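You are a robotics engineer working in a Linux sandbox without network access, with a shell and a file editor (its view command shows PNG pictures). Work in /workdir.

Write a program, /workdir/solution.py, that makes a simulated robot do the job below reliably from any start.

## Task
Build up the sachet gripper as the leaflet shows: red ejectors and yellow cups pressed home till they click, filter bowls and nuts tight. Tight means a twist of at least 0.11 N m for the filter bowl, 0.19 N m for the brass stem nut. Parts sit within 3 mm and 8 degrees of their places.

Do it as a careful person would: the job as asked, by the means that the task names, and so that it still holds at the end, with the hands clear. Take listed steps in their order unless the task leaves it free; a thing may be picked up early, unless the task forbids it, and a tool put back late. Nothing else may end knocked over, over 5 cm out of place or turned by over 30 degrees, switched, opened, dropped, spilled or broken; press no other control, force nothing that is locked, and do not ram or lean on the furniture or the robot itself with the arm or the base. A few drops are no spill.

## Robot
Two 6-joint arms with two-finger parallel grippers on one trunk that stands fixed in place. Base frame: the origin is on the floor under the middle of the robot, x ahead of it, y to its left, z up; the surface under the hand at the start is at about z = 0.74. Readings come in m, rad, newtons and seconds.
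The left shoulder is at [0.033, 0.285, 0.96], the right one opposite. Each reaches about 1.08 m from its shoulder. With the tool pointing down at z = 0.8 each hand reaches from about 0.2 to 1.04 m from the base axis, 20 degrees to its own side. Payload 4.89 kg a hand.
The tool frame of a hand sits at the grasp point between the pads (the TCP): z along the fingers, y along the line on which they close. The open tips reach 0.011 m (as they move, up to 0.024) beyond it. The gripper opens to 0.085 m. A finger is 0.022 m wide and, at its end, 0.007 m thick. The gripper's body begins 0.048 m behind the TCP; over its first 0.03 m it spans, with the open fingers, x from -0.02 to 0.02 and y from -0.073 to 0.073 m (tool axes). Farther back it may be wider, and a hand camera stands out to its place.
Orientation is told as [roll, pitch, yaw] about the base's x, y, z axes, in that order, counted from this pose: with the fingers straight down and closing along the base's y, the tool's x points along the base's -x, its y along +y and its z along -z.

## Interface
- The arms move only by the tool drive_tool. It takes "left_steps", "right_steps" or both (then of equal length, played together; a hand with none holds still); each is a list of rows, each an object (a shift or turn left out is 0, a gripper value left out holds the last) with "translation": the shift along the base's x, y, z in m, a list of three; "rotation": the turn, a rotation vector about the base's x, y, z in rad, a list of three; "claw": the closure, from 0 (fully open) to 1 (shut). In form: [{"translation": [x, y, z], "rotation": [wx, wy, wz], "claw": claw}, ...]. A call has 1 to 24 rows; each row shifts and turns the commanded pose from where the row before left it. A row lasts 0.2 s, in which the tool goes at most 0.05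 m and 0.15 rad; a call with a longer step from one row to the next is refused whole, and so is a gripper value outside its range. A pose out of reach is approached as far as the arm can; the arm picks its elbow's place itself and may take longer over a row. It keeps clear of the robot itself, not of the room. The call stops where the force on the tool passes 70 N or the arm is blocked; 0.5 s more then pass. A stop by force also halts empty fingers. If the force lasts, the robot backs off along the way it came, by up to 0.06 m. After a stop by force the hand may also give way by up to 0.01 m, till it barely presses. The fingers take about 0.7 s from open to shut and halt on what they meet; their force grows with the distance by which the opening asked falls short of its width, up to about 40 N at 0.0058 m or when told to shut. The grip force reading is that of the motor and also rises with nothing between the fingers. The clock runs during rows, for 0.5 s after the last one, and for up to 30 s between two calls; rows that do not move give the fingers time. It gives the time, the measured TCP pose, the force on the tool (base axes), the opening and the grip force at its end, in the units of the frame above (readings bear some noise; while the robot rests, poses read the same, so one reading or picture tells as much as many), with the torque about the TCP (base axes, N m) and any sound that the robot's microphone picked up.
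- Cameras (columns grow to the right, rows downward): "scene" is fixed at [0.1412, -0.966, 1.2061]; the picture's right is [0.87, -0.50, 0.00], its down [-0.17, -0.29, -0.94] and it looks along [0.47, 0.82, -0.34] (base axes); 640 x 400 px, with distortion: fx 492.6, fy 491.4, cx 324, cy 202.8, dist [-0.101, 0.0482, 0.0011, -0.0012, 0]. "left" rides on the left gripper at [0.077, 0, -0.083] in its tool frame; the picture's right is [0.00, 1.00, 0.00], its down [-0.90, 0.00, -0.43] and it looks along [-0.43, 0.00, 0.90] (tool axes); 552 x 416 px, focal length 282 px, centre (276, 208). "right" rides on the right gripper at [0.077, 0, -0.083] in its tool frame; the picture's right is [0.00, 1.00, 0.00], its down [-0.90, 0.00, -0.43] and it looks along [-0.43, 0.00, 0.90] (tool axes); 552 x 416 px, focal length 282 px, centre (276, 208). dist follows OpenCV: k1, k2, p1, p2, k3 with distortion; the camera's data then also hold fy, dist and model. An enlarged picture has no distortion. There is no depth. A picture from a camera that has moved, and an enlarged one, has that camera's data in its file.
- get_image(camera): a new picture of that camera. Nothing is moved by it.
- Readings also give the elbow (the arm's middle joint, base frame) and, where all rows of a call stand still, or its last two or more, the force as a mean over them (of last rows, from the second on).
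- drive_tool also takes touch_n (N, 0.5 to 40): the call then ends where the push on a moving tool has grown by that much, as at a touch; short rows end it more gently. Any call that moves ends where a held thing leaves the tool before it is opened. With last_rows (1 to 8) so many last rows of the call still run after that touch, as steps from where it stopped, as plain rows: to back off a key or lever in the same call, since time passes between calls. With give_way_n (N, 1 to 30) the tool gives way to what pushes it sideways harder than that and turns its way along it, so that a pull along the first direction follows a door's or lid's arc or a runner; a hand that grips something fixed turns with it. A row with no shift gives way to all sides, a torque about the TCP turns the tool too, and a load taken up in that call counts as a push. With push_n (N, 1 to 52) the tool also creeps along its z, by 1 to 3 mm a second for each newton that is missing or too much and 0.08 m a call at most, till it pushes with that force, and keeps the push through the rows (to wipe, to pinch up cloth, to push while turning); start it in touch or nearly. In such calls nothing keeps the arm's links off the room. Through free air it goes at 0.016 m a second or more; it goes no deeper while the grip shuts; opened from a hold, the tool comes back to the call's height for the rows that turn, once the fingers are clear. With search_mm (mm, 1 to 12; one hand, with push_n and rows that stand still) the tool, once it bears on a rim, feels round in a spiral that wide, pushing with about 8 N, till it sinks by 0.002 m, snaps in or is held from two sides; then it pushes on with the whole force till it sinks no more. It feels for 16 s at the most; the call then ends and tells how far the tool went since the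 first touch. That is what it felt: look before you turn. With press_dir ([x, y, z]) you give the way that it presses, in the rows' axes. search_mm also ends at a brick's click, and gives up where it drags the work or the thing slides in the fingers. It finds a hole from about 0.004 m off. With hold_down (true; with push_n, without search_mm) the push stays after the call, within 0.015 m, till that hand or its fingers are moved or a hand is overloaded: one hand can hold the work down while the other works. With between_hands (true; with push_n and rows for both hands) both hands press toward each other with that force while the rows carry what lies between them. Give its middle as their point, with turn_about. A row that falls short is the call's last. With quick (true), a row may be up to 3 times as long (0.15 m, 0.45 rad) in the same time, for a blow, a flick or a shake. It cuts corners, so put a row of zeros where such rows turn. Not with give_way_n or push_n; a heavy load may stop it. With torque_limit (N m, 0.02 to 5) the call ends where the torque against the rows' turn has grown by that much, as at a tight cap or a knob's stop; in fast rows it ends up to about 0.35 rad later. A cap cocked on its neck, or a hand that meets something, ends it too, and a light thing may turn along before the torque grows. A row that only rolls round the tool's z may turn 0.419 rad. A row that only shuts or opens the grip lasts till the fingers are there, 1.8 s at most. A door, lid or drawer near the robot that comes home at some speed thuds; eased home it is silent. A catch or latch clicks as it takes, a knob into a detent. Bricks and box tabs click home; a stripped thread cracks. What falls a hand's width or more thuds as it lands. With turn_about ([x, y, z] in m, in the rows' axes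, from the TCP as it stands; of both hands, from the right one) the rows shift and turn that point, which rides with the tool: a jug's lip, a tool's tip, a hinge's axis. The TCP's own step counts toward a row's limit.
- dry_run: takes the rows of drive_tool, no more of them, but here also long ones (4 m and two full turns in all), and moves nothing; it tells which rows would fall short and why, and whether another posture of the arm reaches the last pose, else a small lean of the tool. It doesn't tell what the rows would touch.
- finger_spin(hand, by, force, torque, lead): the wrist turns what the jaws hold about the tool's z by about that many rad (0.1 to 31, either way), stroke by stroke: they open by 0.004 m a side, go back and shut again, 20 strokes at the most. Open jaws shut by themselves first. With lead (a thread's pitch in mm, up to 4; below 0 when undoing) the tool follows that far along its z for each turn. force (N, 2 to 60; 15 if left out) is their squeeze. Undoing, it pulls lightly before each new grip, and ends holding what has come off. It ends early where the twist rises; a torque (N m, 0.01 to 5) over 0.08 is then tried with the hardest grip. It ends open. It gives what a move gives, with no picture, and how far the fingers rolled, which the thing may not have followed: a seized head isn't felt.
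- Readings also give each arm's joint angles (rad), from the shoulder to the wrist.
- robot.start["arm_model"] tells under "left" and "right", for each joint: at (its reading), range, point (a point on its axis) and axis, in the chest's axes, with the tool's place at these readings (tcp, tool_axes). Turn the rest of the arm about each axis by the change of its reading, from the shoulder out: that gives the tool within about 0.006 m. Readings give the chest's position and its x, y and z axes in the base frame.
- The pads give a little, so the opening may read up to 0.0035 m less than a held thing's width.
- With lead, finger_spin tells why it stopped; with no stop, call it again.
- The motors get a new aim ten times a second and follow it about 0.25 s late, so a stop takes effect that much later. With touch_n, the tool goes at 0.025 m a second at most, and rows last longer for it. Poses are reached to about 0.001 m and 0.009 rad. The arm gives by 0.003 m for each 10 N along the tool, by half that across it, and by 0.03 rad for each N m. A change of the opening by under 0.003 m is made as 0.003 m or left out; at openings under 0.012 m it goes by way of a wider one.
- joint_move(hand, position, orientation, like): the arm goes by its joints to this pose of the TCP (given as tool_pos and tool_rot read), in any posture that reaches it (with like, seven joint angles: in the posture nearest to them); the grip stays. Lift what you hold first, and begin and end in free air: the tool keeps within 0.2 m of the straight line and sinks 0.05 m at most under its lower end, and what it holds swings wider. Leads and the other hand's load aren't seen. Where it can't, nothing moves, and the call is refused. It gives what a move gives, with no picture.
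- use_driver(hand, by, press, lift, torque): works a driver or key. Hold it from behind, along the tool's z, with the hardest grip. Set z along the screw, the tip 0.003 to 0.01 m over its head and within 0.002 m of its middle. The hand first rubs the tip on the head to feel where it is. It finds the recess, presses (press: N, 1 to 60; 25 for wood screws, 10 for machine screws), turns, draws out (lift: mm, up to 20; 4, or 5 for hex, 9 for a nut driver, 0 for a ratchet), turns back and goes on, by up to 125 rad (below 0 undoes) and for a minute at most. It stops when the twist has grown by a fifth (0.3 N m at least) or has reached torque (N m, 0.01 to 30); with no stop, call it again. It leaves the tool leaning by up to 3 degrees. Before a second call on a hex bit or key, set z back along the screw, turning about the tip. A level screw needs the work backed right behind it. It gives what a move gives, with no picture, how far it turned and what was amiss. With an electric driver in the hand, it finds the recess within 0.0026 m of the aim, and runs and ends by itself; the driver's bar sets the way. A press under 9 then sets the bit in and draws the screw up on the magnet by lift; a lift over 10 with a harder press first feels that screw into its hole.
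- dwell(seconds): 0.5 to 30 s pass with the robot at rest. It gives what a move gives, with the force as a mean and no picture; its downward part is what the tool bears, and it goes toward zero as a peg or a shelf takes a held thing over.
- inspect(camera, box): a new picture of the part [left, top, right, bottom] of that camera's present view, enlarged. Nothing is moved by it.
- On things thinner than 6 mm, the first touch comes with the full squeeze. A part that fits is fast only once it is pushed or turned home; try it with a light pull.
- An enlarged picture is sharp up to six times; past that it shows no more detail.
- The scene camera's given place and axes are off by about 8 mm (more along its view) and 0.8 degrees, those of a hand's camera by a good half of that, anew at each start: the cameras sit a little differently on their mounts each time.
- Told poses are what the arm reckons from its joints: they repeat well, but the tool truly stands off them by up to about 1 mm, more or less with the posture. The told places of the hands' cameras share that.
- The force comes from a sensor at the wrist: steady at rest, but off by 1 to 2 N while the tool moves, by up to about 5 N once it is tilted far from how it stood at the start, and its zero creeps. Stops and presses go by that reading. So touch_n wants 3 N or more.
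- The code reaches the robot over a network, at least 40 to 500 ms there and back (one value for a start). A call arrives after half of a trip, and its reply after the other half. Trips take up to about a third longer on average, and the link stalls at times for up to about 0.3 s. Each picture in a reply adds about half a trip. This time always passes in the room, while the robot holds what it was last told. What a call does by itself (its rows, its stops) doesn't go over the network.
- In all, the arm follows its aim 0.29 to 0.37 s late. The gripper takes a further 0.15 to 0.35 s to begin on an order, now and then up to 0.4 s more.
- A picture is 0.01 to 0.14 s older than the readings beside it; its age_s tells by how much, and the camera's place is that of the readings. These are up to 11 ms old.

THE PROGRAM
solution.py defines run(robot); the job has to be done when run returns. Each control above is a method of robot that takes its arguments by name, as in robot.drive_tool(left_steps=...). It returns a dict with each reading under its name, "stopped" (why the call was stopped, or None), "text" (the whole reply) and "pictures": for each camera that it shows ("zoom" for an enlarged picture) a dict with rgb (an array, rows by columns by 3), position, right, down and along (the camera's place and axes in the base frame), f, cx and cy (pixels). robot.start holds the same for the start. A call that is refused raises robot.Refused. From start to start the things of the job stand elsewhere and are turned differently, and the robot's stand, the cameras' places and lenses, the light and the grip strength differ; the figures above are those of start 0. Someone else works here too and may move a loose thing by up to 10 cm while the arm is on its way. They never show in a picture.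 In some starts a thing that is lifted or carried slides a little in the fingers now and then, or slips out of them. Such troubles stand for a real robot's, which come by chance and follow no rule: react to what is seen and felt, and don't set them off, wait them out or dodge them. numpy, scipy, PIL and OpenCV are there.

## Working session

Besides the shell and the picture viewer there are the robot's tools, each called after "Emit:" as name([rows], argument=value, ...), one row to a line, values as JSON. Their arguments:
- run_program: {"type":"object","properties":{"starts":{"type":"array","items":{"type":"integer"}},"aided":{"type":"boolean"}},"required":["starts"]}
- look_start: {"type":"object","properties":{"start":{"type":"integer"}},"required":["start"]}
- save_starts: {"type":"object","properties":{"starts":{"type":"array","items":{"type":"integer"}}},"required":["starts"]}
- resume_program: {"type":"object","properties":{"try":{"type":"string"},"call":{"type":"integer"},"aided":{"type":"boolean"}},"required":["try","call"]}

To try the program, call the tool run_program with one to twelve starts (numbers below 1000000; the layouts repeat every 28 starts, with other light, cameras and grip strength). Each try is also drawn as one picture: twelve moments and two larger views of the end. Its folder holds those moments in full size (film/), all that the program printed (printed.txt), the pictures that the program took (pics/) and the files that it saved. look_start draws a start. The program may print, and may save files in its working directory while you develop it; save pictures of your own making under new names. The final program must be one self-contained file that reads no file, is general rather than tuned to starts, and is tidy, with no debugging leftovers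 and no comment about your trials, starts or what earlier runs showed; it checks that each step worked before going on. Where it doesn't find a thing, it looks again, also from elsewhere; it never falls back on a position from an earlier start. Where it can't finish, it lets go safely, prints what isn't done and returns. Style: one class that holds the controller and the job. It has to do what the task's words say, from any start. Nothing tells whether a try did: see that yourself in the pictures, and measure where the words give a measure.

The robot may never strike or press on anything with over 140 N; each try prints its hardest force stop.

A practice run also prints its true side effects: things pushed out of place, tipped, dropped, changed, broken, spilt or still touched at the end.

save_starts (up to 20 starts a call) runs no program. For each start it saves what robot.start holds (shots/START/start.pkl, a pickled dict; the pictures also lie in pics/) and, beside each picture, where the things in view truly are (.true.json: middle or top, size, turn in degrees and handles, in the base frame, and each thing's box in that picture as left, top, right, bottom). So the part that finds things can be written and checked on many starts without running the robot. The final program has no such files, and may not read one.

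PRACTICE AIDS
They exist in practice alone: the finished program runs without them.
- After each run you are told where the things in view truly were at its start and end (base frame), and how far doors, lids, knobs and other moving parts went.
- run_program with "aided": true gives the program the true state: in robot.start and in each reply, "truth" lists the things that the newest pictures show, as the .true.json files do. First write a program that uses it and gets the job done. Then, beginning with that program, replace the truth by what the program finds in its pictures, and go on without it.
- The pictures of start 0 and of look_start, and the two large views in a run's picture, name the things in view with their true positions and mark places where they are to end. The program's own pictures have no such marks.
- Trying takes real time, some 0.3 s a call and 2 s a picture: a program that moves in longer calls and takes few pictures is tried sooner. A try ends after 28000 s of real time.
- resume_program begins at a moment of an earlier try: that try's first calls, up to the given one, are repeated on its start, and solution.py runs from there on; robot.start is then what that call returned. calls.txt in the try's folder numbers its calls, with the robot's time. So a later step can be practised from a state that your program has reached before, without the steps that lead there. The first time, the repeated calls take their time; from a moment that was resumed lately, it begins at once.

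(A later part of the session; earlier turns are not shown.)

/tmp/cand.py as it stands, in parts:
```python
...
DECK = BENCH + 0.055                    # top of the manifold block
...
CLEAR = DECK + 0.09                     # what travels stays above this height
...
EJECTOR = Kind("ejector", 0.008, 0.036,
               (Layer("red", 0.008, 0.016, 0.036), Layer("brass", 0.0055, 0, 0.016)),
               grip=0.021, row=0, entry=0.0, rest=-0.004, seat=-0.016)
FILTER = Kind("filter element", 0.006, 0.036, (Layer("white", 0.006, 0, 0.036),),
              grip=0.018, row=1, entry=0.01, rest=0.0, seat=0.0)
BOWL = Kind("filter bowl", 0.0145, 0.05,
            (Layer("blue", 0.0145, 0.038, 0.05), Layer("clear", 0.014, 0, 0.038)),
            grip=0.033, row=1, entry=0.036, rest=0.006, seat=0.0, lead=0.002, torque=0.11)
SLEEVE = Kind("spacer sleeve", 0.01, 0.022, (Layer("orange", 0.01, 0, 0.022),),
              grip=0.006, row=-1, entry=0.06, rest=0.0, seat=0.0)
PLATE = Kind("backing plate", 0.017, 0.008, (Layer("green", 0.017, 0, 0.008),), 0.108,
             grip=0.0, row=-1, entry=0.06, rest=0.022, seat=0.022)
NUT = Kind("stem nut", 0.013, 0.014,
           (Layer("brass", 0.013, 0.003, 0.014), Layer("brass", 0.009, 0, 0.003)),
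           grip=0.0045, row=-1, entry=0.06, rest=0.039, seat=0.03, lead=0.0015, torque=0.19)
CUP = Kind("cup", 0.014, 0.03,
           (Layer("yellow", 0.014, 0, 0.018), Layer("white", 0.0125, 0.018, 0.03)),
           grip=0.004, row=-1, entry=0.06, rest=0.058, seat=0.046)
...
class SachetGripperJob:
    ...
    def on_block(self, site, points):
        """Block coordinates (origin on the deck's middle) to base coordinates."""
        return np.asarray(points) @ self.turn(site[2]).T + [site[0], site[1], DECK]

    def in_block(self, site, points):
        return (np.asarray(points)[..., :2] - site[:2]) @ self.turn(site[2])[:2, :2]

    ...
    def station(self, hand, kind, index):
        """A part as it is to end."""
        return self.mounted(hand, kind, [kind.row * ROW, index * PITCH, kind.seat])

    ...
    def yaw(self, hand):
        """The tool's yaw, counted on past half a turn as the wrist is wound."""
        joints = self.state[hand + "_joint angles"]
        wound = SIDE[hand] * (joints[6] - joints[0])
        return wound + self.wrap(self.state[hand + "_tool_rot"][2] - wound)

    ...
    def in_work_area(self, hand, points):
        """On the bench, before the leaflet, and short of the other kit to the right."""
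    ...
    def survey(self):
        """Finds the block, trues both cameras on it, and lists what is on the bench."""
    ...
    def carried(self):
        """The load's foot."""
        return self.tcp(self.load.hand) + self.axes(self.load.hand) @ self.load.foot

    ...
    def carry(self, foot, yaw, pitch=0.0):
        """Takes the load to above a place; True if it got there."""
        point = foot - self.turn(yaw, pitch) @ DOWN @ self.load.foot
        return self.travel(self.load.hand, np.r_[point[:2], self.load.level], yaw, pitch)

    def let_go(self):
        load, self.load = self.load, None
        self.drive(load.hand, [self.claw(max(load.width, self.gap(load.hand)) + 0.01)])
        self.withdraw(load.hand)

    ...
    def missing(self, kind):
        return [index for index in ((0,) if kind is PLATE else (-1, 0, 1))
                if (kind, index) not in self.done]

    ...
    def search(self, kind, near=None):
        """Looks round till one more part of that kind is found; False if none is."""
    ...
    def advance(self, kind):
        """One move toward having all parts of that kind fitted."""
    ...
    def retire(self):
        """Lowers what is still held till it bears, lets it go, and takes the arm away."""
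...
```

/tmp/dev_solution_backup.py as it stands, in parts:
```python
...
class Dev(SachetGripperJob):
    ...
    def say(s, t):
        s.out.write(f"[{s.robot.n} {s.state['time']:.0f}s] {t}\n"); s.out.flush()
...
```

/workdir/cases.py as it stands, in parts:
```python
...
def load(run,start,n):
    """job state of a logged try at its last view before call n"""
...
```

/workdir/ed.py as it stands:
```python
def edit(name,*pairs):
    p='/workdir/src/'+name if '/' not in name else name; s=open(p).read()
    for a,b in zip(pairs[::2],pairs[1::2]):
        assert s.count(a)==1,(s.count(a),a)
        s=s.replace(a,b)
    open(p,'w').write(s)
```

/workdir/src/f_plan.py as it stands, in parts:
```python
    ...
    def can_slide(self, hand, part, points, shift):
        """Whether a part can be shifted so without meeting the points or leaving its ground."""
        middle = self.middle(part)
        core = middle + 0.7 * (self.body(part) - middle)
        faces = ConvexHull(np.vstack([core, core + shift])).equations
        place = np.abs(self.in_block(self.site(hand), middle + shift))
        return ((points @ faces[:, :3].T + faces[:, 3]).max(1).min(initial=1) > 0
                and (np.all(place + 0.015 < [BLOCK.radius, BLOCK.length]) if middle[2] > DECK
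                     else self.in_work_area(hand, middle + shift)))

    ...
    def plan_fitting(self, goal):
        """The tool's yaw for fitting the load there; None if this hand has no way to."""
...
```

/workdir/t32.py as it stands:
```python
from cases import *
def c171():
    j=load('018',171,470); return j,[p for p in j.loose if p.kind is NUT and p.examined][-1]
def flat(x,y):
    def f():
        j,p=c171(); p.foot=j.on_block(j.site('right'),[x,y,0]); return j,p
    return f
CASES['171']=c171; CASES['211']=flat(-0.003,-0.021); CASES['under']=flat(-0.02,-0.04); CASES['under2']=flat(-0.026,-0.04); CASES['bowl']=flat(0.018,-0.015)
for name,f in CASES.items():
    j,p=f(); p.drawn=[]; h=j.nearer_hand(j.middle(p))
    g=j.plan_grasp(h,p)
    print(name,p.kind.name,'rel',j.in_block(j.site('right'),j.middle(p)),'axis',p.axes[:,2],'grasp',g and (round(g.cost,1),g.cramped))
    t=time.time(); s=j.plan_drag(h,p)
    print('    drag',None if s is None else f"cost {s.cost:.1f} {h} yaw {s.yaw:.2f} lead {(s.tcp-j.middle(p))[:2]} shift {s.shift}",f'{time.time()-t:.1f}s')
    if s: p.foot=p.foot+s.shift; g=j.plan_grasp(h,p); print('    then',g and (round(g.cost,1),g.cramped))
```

```bash
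cd /workdir && python3 - <<'E'
from ed import edit
edit('f_plan.py',
'''                     else self.in_work_area(hand, middle + shift)))''',
'''                     else self.in_work_area(hand, core + shift).all()))''')
E
python3 t32.py
cat > x_deck.py <<'E'
NM={'ejector cartridge':EJECTOR,'filter element':FILTER,'filter bowl':BOWL,'spacer sleeve':SLEEVE,'backing plate':PLATE,'brass stem nut':NUT,'bellows cup':CUP}
def tell(j,tag,kind):
    t=j.robot.r.get_image(camera=j.active or 'right').get('truth') or []
    if isinstance(t,dict): t=t.get('things',t)
    site=j.site('right')
    j.say(f"{tag} {kind.name}: "+' '.join(f"{np.round(np.r_[j.in_block(site,x['centre']),x['centre'][2]-DECK],3)}/{x.get('tilt')}" for x in t if NM.get(x['name']) is kind and np.linalg.norm(np.array(x['centre'][:2])-site[:2])<0.14))
class Lifted(Exception): pass
def TEST(j):
    j.survey()
    rng=np.random.default_rng(int(abs(j.robot.start['left_tool_pos'][0])*1e6)+SEED)
    def fit(kind):
        for _ in range(14):
            if j.missing(kind): j.advance(kind)
        return not j.missing(kind)
    deliver=j.deliver
    def held(kind,rounds):
        def catch(index):
            if kind is PLATE and j.load.lean is not None: return deliver(index)
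            raise Lifted
        j.deliver=catch
        try:
            for r in range(rounds):
                if not j.missing(kind): return -1
                j.advance(kind)
        except Lifted: return r+1
        except j.GiveUp as e: j.say(f'GIVEUP {e}')
        finally: j.deliver=deliver
        return 0
    def drops(kind,count):
        r=held(kind,8)
        for k in range(count):
            if r<=0: return r<0
            hand=j.load.hand; site=j.site(hand)
            if kind is PLATE:
                spot=j.on_block(site,[rng.uniform(-0.04,0.01),rng.uniform(-0.03,0.03),0]); yaw=j.plan_fitting(j.station(hand,PLATE,0))
                if yaw is None: break
                yaw+=rng.normal()*0.05
            else:
                spot=j.on_block(site,[rng.uniform(-0.022,0.03),rng.uniform(-0.085,0.085),0]); yaw=j.yaw(hand)
            try:
                j.load.level=CLEAR+0.022 if kind is not PLATE else j.load.level
                j.carry(spot,yaw)
            except j.Dropped: pass
            near=j.carried(); j.let_go(); j.robot.r.dwell(seconds=1.5)
            tell(j,'DROP',kind); j.search(kind,near)
            r=held(kind,12); j.say(f'RESULT {kind.name} {r}')
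            if r==0: tell(j,'STUCK',kind)
        if r>0:
            try: deliver(j.missing(kind)[0])
            except j.Dropped:
                near=j.carried(); j.let_go(); j.search(kind,near)
        return r!=0
    try:
        fit(EJECTOR); j.done+=[(FILTER,i) for i in (-1,0,1)]
        j.screw_home=lambda *a:True
        fit(BOWL)
        (drops(SLEEVE,1) and fit(SLEEVE) and drops(PLATE,2) and fit(PLATE) and drops(NUT,6))
    except j.GiveUp as e: j.say(f'GIVEUP {e}')
    j.retire()
SEED=0
E
./mk.sh x_deck.py; python3 fin.py /tmp/cand.py
```

```text
27 stem nut rel [-0.048 -0.078] axis [0.05   0.9988 0.    ] grasp (np.float64(36.2), np.True_)
    drag None 0.8s
168 spacer sleeve rel [-0.0191  0.0091] axis [0.8384 0.545  0.    ] grasp (np.float64(34.4), np.True_)
    drag cost -14.1 right yaw 0.52 lead [0.    0.004] shift [ 0.    0.03 -0.  ] 0.3s
    then (np.float64(10.8), np.False_)
170 stem nut rel [ 0.0487 -0.0963] axis [0.2745 0.9616 0.    ] grasp (np.float64(36.6), np.True_)
    drag None 1.4s
171 stem nut rel [-0.0035 -0.0569] axis [0. 0. 1.] grasp (np.float64(28.7), np.True_)
    drag cost -14.3 right yaw 0.00 lead [0. 0.] shift [ 0.0141  0.0141 -0.    ] 0.2s
    then (np.float64(5.3), np.False_)
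172 stem nut rel [-0.0191 -0.064 ] axis [ 0.8962 -0.4437  0.    ] grasp (np.float64(42.6), np.True_)
    drag cost -10.5 right yaw 1.57 lead [0.0074 0.0031] shift [ 0.0277  0.0115 -0.    ] 0.5s
    then (np.float64(11.6), np.False_)
179 ejector rel [ 0.113  -0.0003] axis [-0.7573 -0.653   0.    ] grasp (np.float64(9.1), np.False_)
    drag None 0.0s
211 stem nut rel [-0.003 -0.021] axis [0. 0. 1.] grasp (np.float64(32.7), np.True_)
    drag cost -13.3 right yaw 0.00 lead [0. 0.] shift [ 0.0077 -0.0185 -0.    ] 0.3s
    then (np.float64(8.8), np.False_)
under stem nut rel [-0.02 -0.04] axis [0. 0. 1.] grasp (np.float64(9.6), np.False_)
    drag cost -7.4 right yaw 0.00 lead [0.008 0.   ] shift [ 0.02  0.   -0.  ] 0.7s
    then (np.float64(8.3), np.False_)
under2 stem nut rel [-0.026 -0.04 ] axis [0. 0. 1.] grasp (np.float64(29.7), np.True_)
    drag cost 6.4 right yaw -1.57 lead [0.008 0.   ] shift [ 0.03  0.   -0.  ] 1.5s
    then (np.float64(8.8), np.False_)
bowl stem nut rel [ 0.018 -0.015] axis [0. 0. 1.] grasp (np.float64(11.5), np.False_)
    drag cost -9.5 right yaw 0.52 lead [0. 0.] shift [-0.0115 -0.0277 -0.    ] 0.5s
    then (np.float64(7.4), np.False_)
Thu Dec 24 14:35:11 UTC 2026
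1776 lines
```

Emit:
run_program(starts=[200,201,202,203,204,205,206,207,208,209,210,211], aided=true)

```text
start 200: the program ran to its end; ended at 1205 s after 583 calls; force stops 0; side effects: none; picture: runs/034_start200/film.png
truly, at the start (base frame, m): filter element middle [0.788, -0.135, 0.758], turned -97.0 degrees; spacer sleeve middle [0.744, 0.139, 0.751], turned 1.0 degrees; filter element middle [0.46, -0.022, 0.758], turned -67.0 degrees; spacer sleeve middle [0.442, 0.203, 0.751], turned 1.0 degrees; filter element middle [0.377, -0.013, 0.758], turned -57.0 degrees; spacer sleeve middle [0.552, 0.322, 0.751], turned 89.0 degrees; backing plate middle [0.556, -0.35, 0.756], turned -90.0 degrees; ejector cartridge middle [0.525, -0.009, 0.758], turned 67.0 degrees; filter bowl middle [0.711, -0.026, 0.765], turned -60.0 degrees; brass stem nut middle [0.492, -0.354, 0.747], turned -104.0 degrees; bellows cup middle [0.452, -0.149, 0.755], turned 86.0 degrees; ejector cartridge middle [0.539, -0.13, 0.758], turned 37.0 degrees; filter bowl middle [0.479, -0.074, 0.765], turned 81.0 degrees; brass stem nut middle [0.664, -0.29, 0.747], turned -27.0 degrees; bellows cup middle [0.737, -0.361, 0.755], turned -56.0 degrees; ejector cartridge middle [0.696, 0.361, 0.758], turned -126.0 degrees
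truly, at the end (base frame, m): filter element middle [0.788, -0.135, 0.758], turned -97.0 degrees; spacer sleeve middle [0.586, -0.185, 0.806], turned 47.0 degrees; filter element middle [0.46, -0.022, 0.758], turned -68.0 degrees; filter element middle [0.377, -0.013, 0.758], turned -57.0 degrees; backing plate middle [0.585, -0.1, 0.821], turned -90.0 degrees; ejector cartridge middle [0.628, -0.1, 0.797], turned 71.0 degrees; filter bowl middle [0.67, -0.1, 0.826], turned -60.0 degrees; brass stem nut middle [0.708, -0.125, 0.752], turned -94.0 degrees; bellows cup middle [0.452, -0.149, 0.755], turned 86.0 degrees; ejector cartridge middle [0.628, -0.185, 0.797], turned 43.0 degrees; filter bowl middle [0.67, -0.185, 0.826], turned 87.0 degrees; brass stem nut middle [0.61, -0.098, 0.807], turned 98.0 degrees; bellows cup middle [0.737, -0.361, 0.755], turned -56.0 degrees; ejector cartridge middle [0.628, -0.015, 0.797], turned -73.0 degrees; filter bowl middle [0.67, -0.015, 0.826], turned 177.0 degrees; brass stem nut middle [0.601, -0.134, 0.802], turned 124.0 degrees
done 13

start 201: the program ran to its end; ended at 938 s after 469 calls; force stops 0; side effects: vg spacer1 on the floor; picture: runs/034_start201/film.png
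truly, at the start (base frame, m): filter element middle [0.774, 0.281, 0.758], turned -54.0 degrees; spacer sleeve middle [0.824, 0.137, 0.751], turned -36.0 degrees; filter element middle [0.763, -0.056, 0.758], turned -110.0 degrees; spacer sleeve middle [0.54, 0.097, 0.751], turned 19.0 degrees; filter element middle [0.552, -0.144, 0.758], turned -23.0 degrees; spacer sleeve middle [0.875, -0.042, 0.751], turned -60.0 degrees; backing plate middle [0.644, -0.322, 0.756], turned -60.0 degrees; ejector cartridge middle [0.491, 0.06, 0.758], turned 42.0 degrees; filter bowl middle [0.574, -0.101, 0.765], turned -172.0 degrees; brass stem nut middle [0.416, -0.234, 0.747], turned 105.0 degrees; bellows cup middle [0.47, -0.148, 0.755], turned -65.0 degrees; ejector cartridge middle [0.572, 0.162, 0.758], turned 134.0 degrees; filter bowl middle [0.549, 0.214, 0.765], turned -55.0 degrees; brass stem nut middle [0.845, -0.263, 0.747], turned 51.0 degrees; bellows cup middle [0.502, -0.069, 0.755], turned -60.0 degrees; ejector cartridge middle [0.772, -0.015, 0.758], turned 121.0 degrees
truly, at the end (base frame, m): filter element middle [0.774, 0.281, 0.758], turned -54.0 degrees; spacer sleeve middle [0.636, -0.05, 0.806], turned -30.0 degrees; filter element middle [0.763, -0.056, 0.758], turned -110.0 degrees; filter element middle [0.552, -0.144, 0.758], turned -23.0 degrees; spacer sleeve middle [0.636, 0.035, 0.806], turned -17.0 degrees; backing plate middle [0.644, -0.322, 0.756], turned -60.0 degrees; ejector cartridge middle [0.678, -0.05, 0.797], turned 58.0 degrees; filter bowl middle [0.72, -0.135, 0.826], turned -167.0 degrees; brass stem nut middle [0.416, -0.234, 0.747], turned 105.0 degrees; bellows cup middle [0.47, -0.148, 0.755], turned -65.0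 degrees; ejector cartridge middle [0.678, 0.035, 0.797], turned 136.0 degrees; filter bowl middle [0.72, -0.05, 0.826], turned -53.0 degrees; brass stem nut middle [0.845, -0.263, 0.747], turned 51.0 degrees; bellows cup middle [0.502, -0.069, 0.755], turned -60.0 degrees; ejector cartridge middle [0.678, -0.135, 0.797], turned 116.0 degrees; filter bowl middle [0.72, 0.035, 0.826], turned 168.0 degrees
done 11

start 202: the program ran to its end; ended at 1514 s after 686 calls; force stops 0; side effects: none; picture: runs/034_start202/film.png
truly, at the start (base frame, m): filter element middle [0.438, 0.061, 0.758], turned 116.0 degrees; spacer sleeve middle [0.508, -0.03, 0.751], turned -60.0 degrees; filter element middle [0.713, -0.154, 0.758], turned -60.0 degrees; spacer sleeve middle [0.577, -0.073, 0.751], turned -70.0 degrees; filter element middle [0.381, -0.017, 0.758], turned 140.0 degrees; spacer sleeve middle [0.751, -0.176, 0.751], turned -123.0 degrees; backing plate middle [0.484, -0.42, 0.756], turned -105.0 degrees; ejector cartridge middle [0.526, 0.159, 0.758], turned -11.0 degrees; filter bowl middle [0.47, -0.204, 0.765], turned 4.0 degrees; brass stem nut middle [0.443, -0.154, 0.747], turned -16.0 degrees; bellows cup middle [0.692, -0.2, 0.755], turned -65.0 degrees; ejector cartridge middle [0.672, -0.025, 0.758], turned 71.0 degrees; filter bowl middle [0.513, 0.226, 0.765], turned -106.0 degrees; brass stem nut middle [0.751, -0.339, 0.747], turned -7.0 degrees; bellows cup middle [0.592, -0.611, 0.755], turned 4.0 degrees; ejector cartridge middle [0.498, -0.278, 0.758], turned 68.0 degrees
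truly, at the end (base frame, m): filter element middle [0.438, 0.061, 0.758], turned 116.0 degrees; filter element middle [0.713, -0.154, 0.758], turned -60.0 degrees; filter element middle [0.381, -0.017, 0.758], turned 140.0 degrees; spacer sleeve middle [0.535, -0.286, 0.806], turned -93.0 degrees; backing plate middle [0.535, -0.2, 0.821], turned -90.0 degrees; ejector cartridge middle [0.578, -0.115, 0.797], turned 4.0 degrees; filter bowl middle [0.724, -0.113, 0.755], turned -20.0 degrees; brass stem nut middle [0.435, -0.155, 0.747], turned 51.0 degrees; bellows cup middle [0.692, -0.2, 0.755], turned -65.0 degrees; ejector cartridge middle [0.578, -0.2, 0.797], turned 96.0 degrees; filter bowl middle [0.62, -0.115, 0.826], turned -109.0 degrees; brass stem nut middle [0.751, -0.339, 0.747], turned -7.0 degrees; bellows cup middle [0.592, -0.611, 0.755], turned 4.0 degrees; ejector cartridge middle [0.578, -0.285, 0.797], turned 68.0 degrees; filter bowl middle [0.62, -0.2, 0.826], turned 36.0 degrees; brass stem nut middle [0.651, -0.342, 0.747], turned 133.0 degrees
done 13

start 203: the program ran to its end; ended at 803 s after 447 calls; force stops 0; side effects: none; picture: runs/034_start203/film.png
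truly, at the start (base frame, m): filter element middle [0.625, -0.112, 0.758], turned -114.0 degrees; spacer sleeve middle [0.66, 0.142, 0.751], turned 30.0 degrees; filter element middle [0.503, -0.028, 0.758], turned -148.0 degrees; spacer sleeve middle [0.562, -0.007, 0.751], turned -48.0 degrees; filter element middle [0.694, 0.061, 0.758], turned -164.0 degrees; spacer sleeve middle [0.63, 0.002, 0.751], turned -134.0 degrees; backing plate middle [0.437, -0.411, 0.756], turned -67.0 degrees; ejector cartridge middle [0.412, -0.101, 0.758], turned -158.0 degrees; filter bowl middle [0.724, 0.106, 0.765], turned -64.0 degrees; brass stem nut middle [0.713, -0.193, 0.747], turned -35.0 degrees; bellows cup middle [0.62, -0.344, 0.755], turned -40.0 degrees; ejector cartridge middle [0.637, -0.249, 0.758], turned -173.0 degrees; filter bowl middle [0.611, -0.072, 0.765], turned -78.0 degrees; brass stem nut middle [0.5, -0.273, 0.747], turned -98.0 degrees; bellows cup middle [0.668, -0.403, 0.755], turned -173.0 degrees; ejector cartridge middle [0.706, -0.115, 0.758], turned -24.0 degrees
truly, at the end (base frame, m): filter element middle [0.625, -0.112, 0.758], turned -114.0 degrees; spacer sleeve middle [0.486, -0.066, 0.806], turned 31.0 degrees; filter element middle [0.503, -0.028, 0.758], turned -148.0 degrees; filter element middle [0.694, 0.061, 0.758], turned -164.0 degrees; backing plate middle [0.486, -0.15, 0.821], turned -90.0 degrees; ejector cartridge middle [0.528, -0.065, 0.797], turned -153.0 degrees; filter bowl middle [0.57, -0.065, 0.826], turned -69.0 degrees; brass stem nut middle [0.713, -0.193, 0.747], turned -35.0 degrees; bellows cup middle [0.62, -0.344, 0.755], turned -40.0 degrees; ejector cartridge middle [0.528, -0.235, 0.797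], turned -158.0 degrees; filter bowl middle [0.57, -0.15, 0.826], turned -108.0 degrees; brass stem nut middle [0.5, -0.273, 0.747], turned -98.0 degrees; bellows cup middle [0.668, -0.403, 0.755], turned -173.0 degrees; ejector cartridge middle [0.528, -0.15, 0.798], turned -22.0 degrees; filter bowl middle [0.57, -0.235, 0.826], turned -156.0 degrees; brass stem nut middle [0.545, -0.16, 0.806], turned 116.0 degrees
done 13

start 204: the program ran to its end; ended at 1372 s after 659 calls; force stops 0; side effects: none; picture: runs/034_start204/film.png
truly, at the start (base frame, m): filter element middle [0.82, 0.254, 0.758], turned -174.0 degrees; spacer sleeve middle [0.751, 0.113, 0.751], turned -15.0 degrees; filter element middle [0.675, -0.254, 0.758], turned 167.0 degrees; spacer sleeve middle [0.489, -0.034, 0.751], turned 11.0 degrees; filter element middle [0.661, 0.041, 0.758], turned 18.0 degrees; spacer sleeve middle [0.748, -0.161, 0.751], turned 80.0 degrees; backing plate middle [0.543, -0.311, 0.756], turned -86.0 degrees; ejector cartridge middle [0.497, 0.216, 0.758], turned -134.0 degrees; filter bowl middle [0.437, 0.011, 0.765], turned -138.0 degrees; brass stem nut middle [0.721, -0.045, 0.747], turned -69.0 degrees; bellows cup middle [0.786, -0.387, 0.755], turned -167.0 degrees; ejector cartridge middle [0.74, 0.153, 0.758], turned -96.0 degrees; filter bowl middle [0.529, -0.078, 0.765], turned -11.0 degrees; brass stem nut middle [0.857, -0.401, 0.747], turned -3.0 degrees; bellows cup middle [0.765, -0.237, 0.755], turned 68.0 degrees; ejector cartridge middle [0.82, 0.2, 0.758], turned -150.0 degrees
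truly, at the end (base frame, m): filter element middle [0.82, 0.254, 0.758], turned -174.0 degrees; filter element middle [0.675, -0.254, 0.758], turned 167.0 degrees; spacer sleeve middle [0.585, -0.185, 0.806], turned 56.0 degrees; backing plate middle [0.585, -0.1, 0.821], turned -90.0 degrees; ejector cartridge middle [0.628, -0.015, 0.797], turned -117.0 degrees; filter bowl middle [0.67, -0.1, 0.826], turned -131.0 degrees; brass stem nut middle [0.721, -0.045, 0.747], turned -69.0 degrees; bellows cup middle [0.786, -0.387, 0.755], turned -167.0 degrees; ejector cartridge middle [0.628, -0.1, 0.797], turned -71.0 degrees; filter bowl middle [0.67, -0.185, 0.826], turned -15.0 degrees; brass stem nut middle [0.857, -0.401, 0.747], turned -3.0 degrees; bellows cup middle [0.765, -0.237, 0.755], turned 68.0 degrees; ejector cartridge middle [0.628, -0.185, 0.797], turned -158.0 degrees; filter bowl middle [0.67, -0.015, 0.826], turned -99.0 degrees; brass stem nut middle [0.586, -0.185, 0.841], turned -25.0 degrees; bellows cup middle [0.795, -0.3, 0.755], turned -111.0 degrees
done 14

start 205: the program ran to its end; ended at 1242 s after 525 calls; force stops 0; side effects: none; picture: runs/034_start205/film.png
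truly, at the start (base frame, m): filter element middle [0.757, 0.071, 0.758], turned 121.0 degrees; spacer sleeve middle [0.49, -0.162, 0.751], turned 115.0 degrees; filter element middle [0.75, -0.048, 0.758], turned -169.0 degrees; spacer sleeve middle [0.383, 0.12, 0.751], turned 34.0 degrees; filter element middle [0.499, 0.201, 0.758], turned -99.0 degrees; spacer sleeve middle [0.645, 0.187, 0.751], turned -155.0 degrees; backing plate middle [0.533, -0.525, 0.756], turned -109.0 degrees; ejector cartridge middle [0.492, 0.047, 0.758], turned 51.0 degrees; filter bowl middle [0.722, -0.185, 0.765], turned -117.0 degrees; brass stem nut middle [0.443, -0.178, 0.747], turned -156.0 degrees; bellows cup middle [0.753, -0.455, 0.755], turned -117.0 degrees; ejector cartridge middle [0.733, -0.104, 0.758], turned 19.0 degrees; filter bowl middle [0.84, 0.062, 0.765], turned -166.0 degrees; brass stem nut middle [0.421, -0.441, 0.747], turned -45.0 degrees; bellows cup middle [0.436, -0.266, 0.755], turned 176.0 degrees; ejector cartridge middle [0.678, -0.093, 0.758], turned 142.0 degrees
truly, at the end (base frame, m): filter element middle [0.757, 0.071, 0.758], turned 121.0 degrees; spacer sleeve middle [0.536, -0.25, 0.806], turned 84.0 degrees; filter element middle [0.75, -0.048, 0.758], turned -169.0 degrees; spacer sleeve middle [0.536, -0.165, 0.806], turned 36.0 degrees; filter element middle [0.499, 0.201, 0.758], turned -99.0 degrees; spacer sleeve middle [0.536, -0.335, 0.806], turned -91.0 degrees; backing plate middle [0.536, -0.25, 0.821], turned -90.0 degrees; ejector cartridge middle [0.578, -0.165, 0.797], turned 46.0 degrees; filter bowl middle [0.62, -0.335, 0.826], turned -122.0 degrees; brass stem nut middle [0.443, -0.178, 0.747], turned -156.0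 degrees; bellows cup middle [0.753, -0.455, 0.755], turned -117.0 degrees; ejector cartridge middle [0.578, -0.25, 0.797], turned 44.0 degrees; filter bowl middle [0.62, -0.25, 0.826], turned -165.0 degrees; brass stem nut middle [0.597, -0.089, 0.753], turned 124.0 degrees; bellows cup middle [0.436, -0.266, 0.755], turned 176.0 degrees; ejector cartridge middle [0.578, -0.335, 0.797], turned -162.0 degrees
done 14

start 206: the program ran to its end; ended at 1201 s after 629 calls; force stops 0; side effects: none; picture: runs/034_start206/film.png
truly, at the start (base frame, m): filter element middle [0.73, 0.302, 0.758], turned -139.0 degrees; spacer sleeve middle [0.504, 0.023, 0.751], turned -74.0 degrees; filter element middle [0.723, 0.184, 0.758], turned 166.0 degrees; spacer sleeve middle [0.68, -0.133, 0.751], turned 99.0 degrees; filter element middle [0.727, 0.064, 0.758], turned -58.0 degrees; spacer sleeve middle [0.837, 0.225, 0.751], turned 72.0 degrees; backing plate middle [0.501, -0.304, 0.756], turned -95.0 degrees; ejector cartridge middle [0.591, 0.319, 0.758], turned 1.0 degrees; filter bowl middle [0.455, 0.228, 0.765], turned 4.0 degrees; brass stem nut middle [0.677, -0.399, 0.747], turned -82.0 degrees; bellows cup middle [0.657, -0.188, 0.755], turned -42.0 degrees; ejector cartridge middle [0.645, 0.022, 0.758], turned 154.0 degrees; filter bowl middle [0.481, 0.133, 0.765], turned -76.0 degrees; brass stem nut middle [0.467, -0.101, 0.747], turned -93.0 degrees; bellows cup middle [0.769, -0.165, 0.755], turned 6.0 degrees; ejector cartridge middle [0.405, -0.044, 0.758], turned 129.0 degrees
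truly, at the end (base frame, m): filter element middle [0.73, 0.302, 0.758], turned -139.0 degrees; spacer sleeve middle [0.535, -0.015, 0.806], turned -95.0 degrees; filter element middle [0.723, 0.184, 0.758], turned 166.0 degrees; spacer sleeve middle [0.536, -0.1, 0.806], turned 78.0 degrees; filter element middle [0.727, 0.064, 0.758], turned -58.0 degrees; spacer sleeve middle [0.536, -0.185, 0.806], turned 106.0 degrees; backing plate middle [0.536, -0.1, 0.821], turned -90.0 degrees; ejector cartridge middle [0.578, -0.015, 0.797], turned 17.0 degrees; filter bowl middle [0.62, -0.015, 0.826], turned 3.0 degrees; brass stem nut middle [0.587, -0.116, 0.807], turned 76.0 degrees; bellows cup middle [0.657, -0.188, 0.755], turned -42.0 degrees; ejector cartridge middle [0.578, -0.1, 0.797], turned 96.0 degrees; filter bowl middle [0.62, -0.1, 0.826], turned -128.0 degrees; brass stem nut middle [0.467, -0.101, 0.747], turned -93.0 degrees; bellows cup middle [0.769, -0.165, 0.755], turned 6.0 degrees; ejector cartridge middle [0.578, -0.185, 0.797], turned 137.0 degrees
done 13

start 207: the program ran to its end; ended at 1201 s after 542 calls; force stops 0; side effects: none; picture: runs/034_start207/film.png
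truly, at the start (base frame, m): filter element middle [0.614, 0.005, 0.758], turned -149.0 degrees; spacer sleeve middle [0.603, -0.064, 0.751], turned -55.0 degrees; filter element middle [0.656, 0.129, 0.758], turned 130.0 degrees; spacer sleeve middle [0.874, -0.038, 0.751], turned -15.0 degrees; filter element middle [0.533, -0.09, 0.758], turned -56.0 degrees; spacer sleeve middle [0.656, -0.227, 0.751], turned -72.0 degrees; backing plate middle [0.567, -0.276, 0.756], turned -95.0 degrees; ejector cartridge middle [0.794, 0.255, 0.758], turned 18.0 degrees; filter bowl middle [0.569, 0.141, 0.765], turned 89.0 degrees; brass stem nut middle [0.836, -0.236, 0.747], turned -164.0 degrees; bellows cup middle [0.758, -0.475, 0.755], turned -174.0 degrees; ejector cartridge middle [0.823, -0.044, 0.758], turned 50.0 degrees; filter bowl middle [0.836, 0.197, 0.765], turned 172.0 degrees; brass stem nut middle [0.612, -0.439, 0.747], turned 81.0 degrees; bellows cup middle [0.79, -0.298, 0.755], turned -62.0 degrees; ejector cartridge middle [0.859, -0.085, 0.758], turned -42.0 degrees
truly, at the end (base frame, m): filter element middle [0.614, 0.005, 0.758], turned -149.0 degrees; spacer sleeve middle [0.685, -0.185, 0.806], turned -96.0 degrees; filter element middle [0.656, 0.129, 0.758], turned 130.0 degrees; filter element middle [0.533, -0.09, 0.758], turned -56.0 degrees; backing plate middle [0.685, -0.101, 0.821], turned -90.0 degrees; ejector cartridge middle [0.728, -0.015, 0.797], turned 18.0 degrees; filter bowl middle [0.77, -0.185, 0.826], turned 87.0 degrees; brass stem nut middle [0.739, -0.14, 0.802], turned 98.0 degrees; bellows cup middle [0.758, -0.475, 0.755], turned -174.0 degrees; ejector cartridge middle [0.728, -0.1, 0.797], turned 36.0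 degrees; filter bowl middle [0.77, -0.015, 0.826], turned 169.0 degrees; brass stem nut middle [0.932, -0.169, 0.747], turned 0.0 degrees; bellows cup middle [0.79, -0.298, 0.755], turned -62.0 degrees; ejector cartridge middle [0.728, -0.186, 0.797], turned -6.0 degrees; filter bowl middle [0.77, -0.1, 0.826], turned 93.0 degrees; brass stem nut middle [0.833, -0.17, 0.747], turned 153.0 degrees
done 13

start 208: the program ran to its end; ended at 1109 s after 534 calls; force stops 0; side effects: none; picture: runs/034_start208/film.png
truly, at the start (base frame, m): filter element middle [0.707, 0.142, 0.758], turned 6.0 degrees; spacer sleeve middle [0.547, 0.291, 0.751], turned -20.0 degrees; filter element middle [0.593, 0.039, 0.758], turned 132.0 degrees; spacer sleeve middle [0.459, 0.202, 0.751], turned 129.0 degrees; filter element middle [0.673, 0.094, 0.758], turned 175.0 degrees; spacer sleeve middle [0.52, 0.044, 0.751], turned -50.0 degrees; backing plate middle [0.539, -0.369, 0.756], turned -88.0 degrees; ejector cartridge middle [0.365, 0.073, 0.758], turned 27.0 degrees; filter bowl middle [0.71, -0.03, 0.765], turned -55.0 degrees; brass stem nut middle [0.337, -0.306, 0.747], turned 133.0 degrees; bellows cup middle [0.753, -0.506, 0.755], turned 134.0 degrees; ejector cartridge middle [0.627, 0.332, 0.758], turned 22.0 degrees; filter bowl middle [0.355, 0.29, 0.765], turned 34.0 degrees; brass stem nut middle [0.696, -0.345, 0.747], turned 70.0 degrees; bellows cup middle [0.618, -0.386, 0.755], turned -76.0 degrees; ejector cartridge middle [0.347, -0.06, 0.758], turned 106.0 degrees
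truly, at the end (base frame, m): filter element middle [0.707, 0.142, 0.758], turned 6.0 degrees; spacer sleeve middle [0.536, -0.015, 0.806], turned 54.0 degrees; filter element middle [0.593, 0.039, 0.758], turned 132.0 degrees; backing plate middle [0.536, -0.1, 0.821], turned -90.0 degrees; ejector cartridge middle [0.578, -0.1, 0.797], turned 22.0 degrees; filter bowl middle [0.702, -0.162, 0.755], turned -131.0 degrees; brass stem nut middle [0.337, -0.306, 0.747], turned 133.0 degrees; bellows cup middle [0.753, -0.506, 0.755], turned 134.0 degrees; ejector cartridge middle [0.578, -0.015, 0.797], turned 17.0 degrees; filter bowl middle [0.62, -0.015, 0.826], turned 28.0 degrees; brass stem nut middle [0.696, -0.345, 0.747], turned 70.0 degrees; bellows cup middle [0.618, -0.386, 0.755], turned -76.0 degrees; ejector cartridge middle [0.578, -0.185, 0.797], turned 122.0 degrees; filter bowl middle [0.62, -0.185, 0.826], turned 84.0 degrees; brass stem nut middle [0.436, -0.156, 0.747], turned -85.0 degrees; bellows cup middle [0.374, -0.25, 0.755], turned 178.0 degrees
done 13

start 209: the program ran to its end; ended at 1556 s after 601 calls; force stops 0; side effects: none; picture: runs/034_start209/film.png
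truly, at the start (base frame, m): filter element middle [0.703, 0.057, 0.758], turned -155.0 degrees; spacer sleeve middle [0.386, -0.083, 0.751], turned -117.0 degrees; filter element middle [0.415, -0.271, 0.758], turned -43.0 degrees; spacer sleeve middle [0.651, 0.037, 0.751], turned -113.0 degrees; filter element middle [0.62, -0.053, 0.758], turned -172.0 degrees; spacer sleeve middle [0.689, 0.144, 0.751], turned 99.0 degrees; backing plate middle [0.529, -0.413, 0.756], turned -91.0 degrees; ejector cartridge middle [0.4, 0.195, 0.758], turned -91.0 degrees; filter bowl middle [0.408, -0.025, 0.765], turned -176.0 degrees; brass stem nut middle [0.606, -0.387, 0.747], turned -161.0 degrees; bellows cup middle [0.672, -0.027, 0.755], turned -116.0 degrees; ejector cartridge middle [0.599, -0.09, 0.758], turned -119.0 degrees; filter bowl middle [0.641, -0.14, 0.765], turned 4.0 degrees; brass stem nut middle [0.641, -0.523, 0.747], turned 118.0 degrees; bellows cup middle [0.425, -0.226, 0.755], turned -168.0 degrees; ejector cartridge middle [0.653, -0.078, 0.758], turned 112.0 degrees
truly, at the end (base frame, m): filter element middle [0.703, 0.057, 0.758], turned -155.0 degrees; spacer sleeve middle [0.486, -0.286, 0.806], turned -151.0 degrees; filter element middle [0.415, -0.271, 0.758], turned -43.0 degrees; backing plate middle [0.486, -0.2, 0.821], turned -90.0 degrees; ejector cartridge middle [0.528, -0.115, 0.797], turned -87.0 degrees; filter bowl middle [0.57, -0.115, 0.826], turned -174.0 degrees; brass stem nut middle [0.552, -0.334, 0.747], turned -44.0 degrees; bellows cup middle [0.672, -0.027, 0.755], turned -116.0 degrees; ejector cartridge middle [0.528, -0.2, 0.797], turned -121.0 degrees; filter bowl middle [0.57, -0.285, 0.826], turned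 -1.0 degrees; brass stem nut middle [0.511, -0.28, 0.807], turned -91.0 degrees; bellows cup middle [0.425, -0.226, 0.755], turned -168.0 degrees; ejector cartridge middle [0.528, -0.285, 0.797], turned 142.0 degrees; filter bowl middle [0.57, -0.2, 0.826], turned -43.0 degrees; brass stem nut middle [0.676, -0.252, 0.747], turned 16.0 degrees; bellows cup middle [0.695, -0.493, 0.755], turned -139.0 degrees
done 13

start 210: the program ran to its end; ended at 1280 s after 573 calls; force stops 0; side effects: none; picture: runs/034_start210/film.png
truly, at the start (base frame, m): filter element middle [0.444, 0.003, 0.758], turned -107.0 degrees; spacer sleeve middle [0.496, 0.229, 0.751], turned -157.0 degrees; filter element middle [0.487, 0.005, 0.758], turned 45.0 degrees; spacer sleeve middle [0.709, 0.156, 0.751], turned 39.0 degrees; filter element middle [0.659, -0.099, 0.758], turned -32.0 degrees; spacer sleeve middle [0.416, 0.155, 0.751], turned 77.0 degrees; backing plate middle [0.489, -0.31, 0.756], turned -94.0 degrees; ejector cartridge middle [0.664, 0.093, 0.758], turned -49.0 degrees; filter bowl middle [0.644, 0.036, 0.765], turned 71.0 degrees; brass stem nut middle [0.722, -0.075, 0.747], turned -126.0 degrees; bellows cup middle [0.59, 0.024, 0.755], turned 11.0 degrees; ejector cartridge middle [0.436, -0.128, 0.758], turned -101.0 degrees; filter bowl middle [0.343, 0.142, 0.765], turned 117.0 degrees; brass stem nut middle [0.479, -0.064, 0.747], turned -127.0 degrees; bellows cup middle [0.349, -0.253, 0.755], turned 55.0 degrees; ejector cartridge middle [0.388, 0.019, 0.758], turned -96.0 degrees
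truly, at the end (base frame, m): filter element middle [0.487, 0.005, 0.758], turned 45.0 degrees; filter element middle [0.659, -0.099, 0.758], turned -32.0 degrees; backing plate middle [0.535, -0.1, 0.821], turned -90.0 degrees; ejector cartridge middle [0.578, -0.015, 0.797], turned -64.0 degrees; filter bowl middle [0.62, -0.1, 0.826], turned 71.0 degrees; brass stem nut middle [0.724, -0.06, 0.747], turned 145.0 degrees; bellows cup middle [0.59, 0.024, 0.755], turned 11.0 degrees; ejector cartridge middle [0.578, -0.185, 0.797], turned -102.0 degrees; filter bowl middle [0.62, -0.185, 0.826], turned 119.0 degrees; brass stem nut middle [0.479, -0.064, 0.747], turned -127.0 degrees; bellows cup middle [0.349, -0.253, 0.755], turned 55.0 degrees; ejector cartridge middle [0.578, -0.1, 0.797], turned -81.0 degrees; filter bowl middle [0.62, -0.015, 0.826], turned 162.0 degrees; bellows cup middle [0.589, -0.534, 0.755], turned -85.0 degrees; tie rod nut middle [0.503, -0.59, 0.751], turned -90.0 degrees; tie rod nut middle [0.503, -0.65, 0.751], turned -90.0 degrees
done 13

start 211: the program ran to its end; ended at 1231 s after 607 calls; force stops 0; side effects: none; picture: runs/034_start211/film.png
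truly, at the start (base frame, m): filter element middle [0.856, -0.085, 0.758], turned -109.0 degrees; spacer sleeve middle [0.674, 0.297, 0.751], turned -74.0 degrees; filter element middle [0.593, -0.113, 0.758], turned 128.0 degrees; spacer sleeve middle [0.83, 0.078, 0.751], turned -103.0 degrees; filter element middle [0.646, 0.051, 0.758], turned -59.0 degrees; spacer sleeve middle [0.64, -0.201, 0.751], turned -21.0 degrees; backing plate middle [0.645, -0.416, 0.756], turned -102.0 degrees; ejector cartridge middle [0.652, 0.203, 0.758], turned -152.0 degrees; filter bowl middle [0.624, 0.15, 0.765], turned -97.0 degrees; brass stem nut middle [0.844, -0.216, 0.747], turned -95.0 degrees; bellows cup middle [0.574, -0.581, 0.755], turned -59.0 degrees; ejector cartridge middle [0.952, 0.224, 0.758], turned -88.0 degrees; filter bowl middle [0.643, -0.032, 0.765], turned 34.0 degrees; brass stem nut middle [0.823, -0.459, 0.747], turned -2.0 degrees; bellows cup middle [0.782, -0.372, 0.755], turned 99.0 degrees; ejector cartridge middle [0.51, -0.128, 0.758], turned 135.0 degrees
truly, at the end (base frame, m): filter element middle [0.856, -0.085, 0.758], turned -109.0 degrees; spacer sleeve middle [0.686, -0.065, 0.806], turned -120.0 degrees; filter element middle [0.593, -0.113, 0.758], turned 128.0 degrees; spacer sleeve middle [0.686, -0.235, 0.806], turned -129.0 degrees; filter element middle [0.646, 0.051, 0.758], turned -59.0 degrees; spacer sleeve middle [0.685, -0.15, 0.806], turned -51.0 degrees; backing plate middle [0.685, -0.15, 0.821], turned -90.0 degrees; ejector cartridge middle [0.728, -0.065, 0.797], turned -156.0 degrees; filter bowl middle [0.77, -0.065, 0.826], turned -98.0 degrees; brass stem nut middle [0.844, -0.216, 0.747], turned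 -95.0 degrees; bellows cup middle [0.574, -0.581, 0.755], turned -59.0 degrees; ejector cartridge middle [0.728, -0.235, 0.797], turned -64.0 degrees; filter bowl middle [0.77, -0.15, 0.826], turned 35.0 degrees; brass stem nut middle [0.726, -0.101, 0.802], turned -88.0 degrees; bellows cup middle [0.782, -0.372, 0.755], turned 99.0 degrees; ejector cartridge middle [0.728, -0.15, 0.797], turned 151.0 degrees
done 13
```

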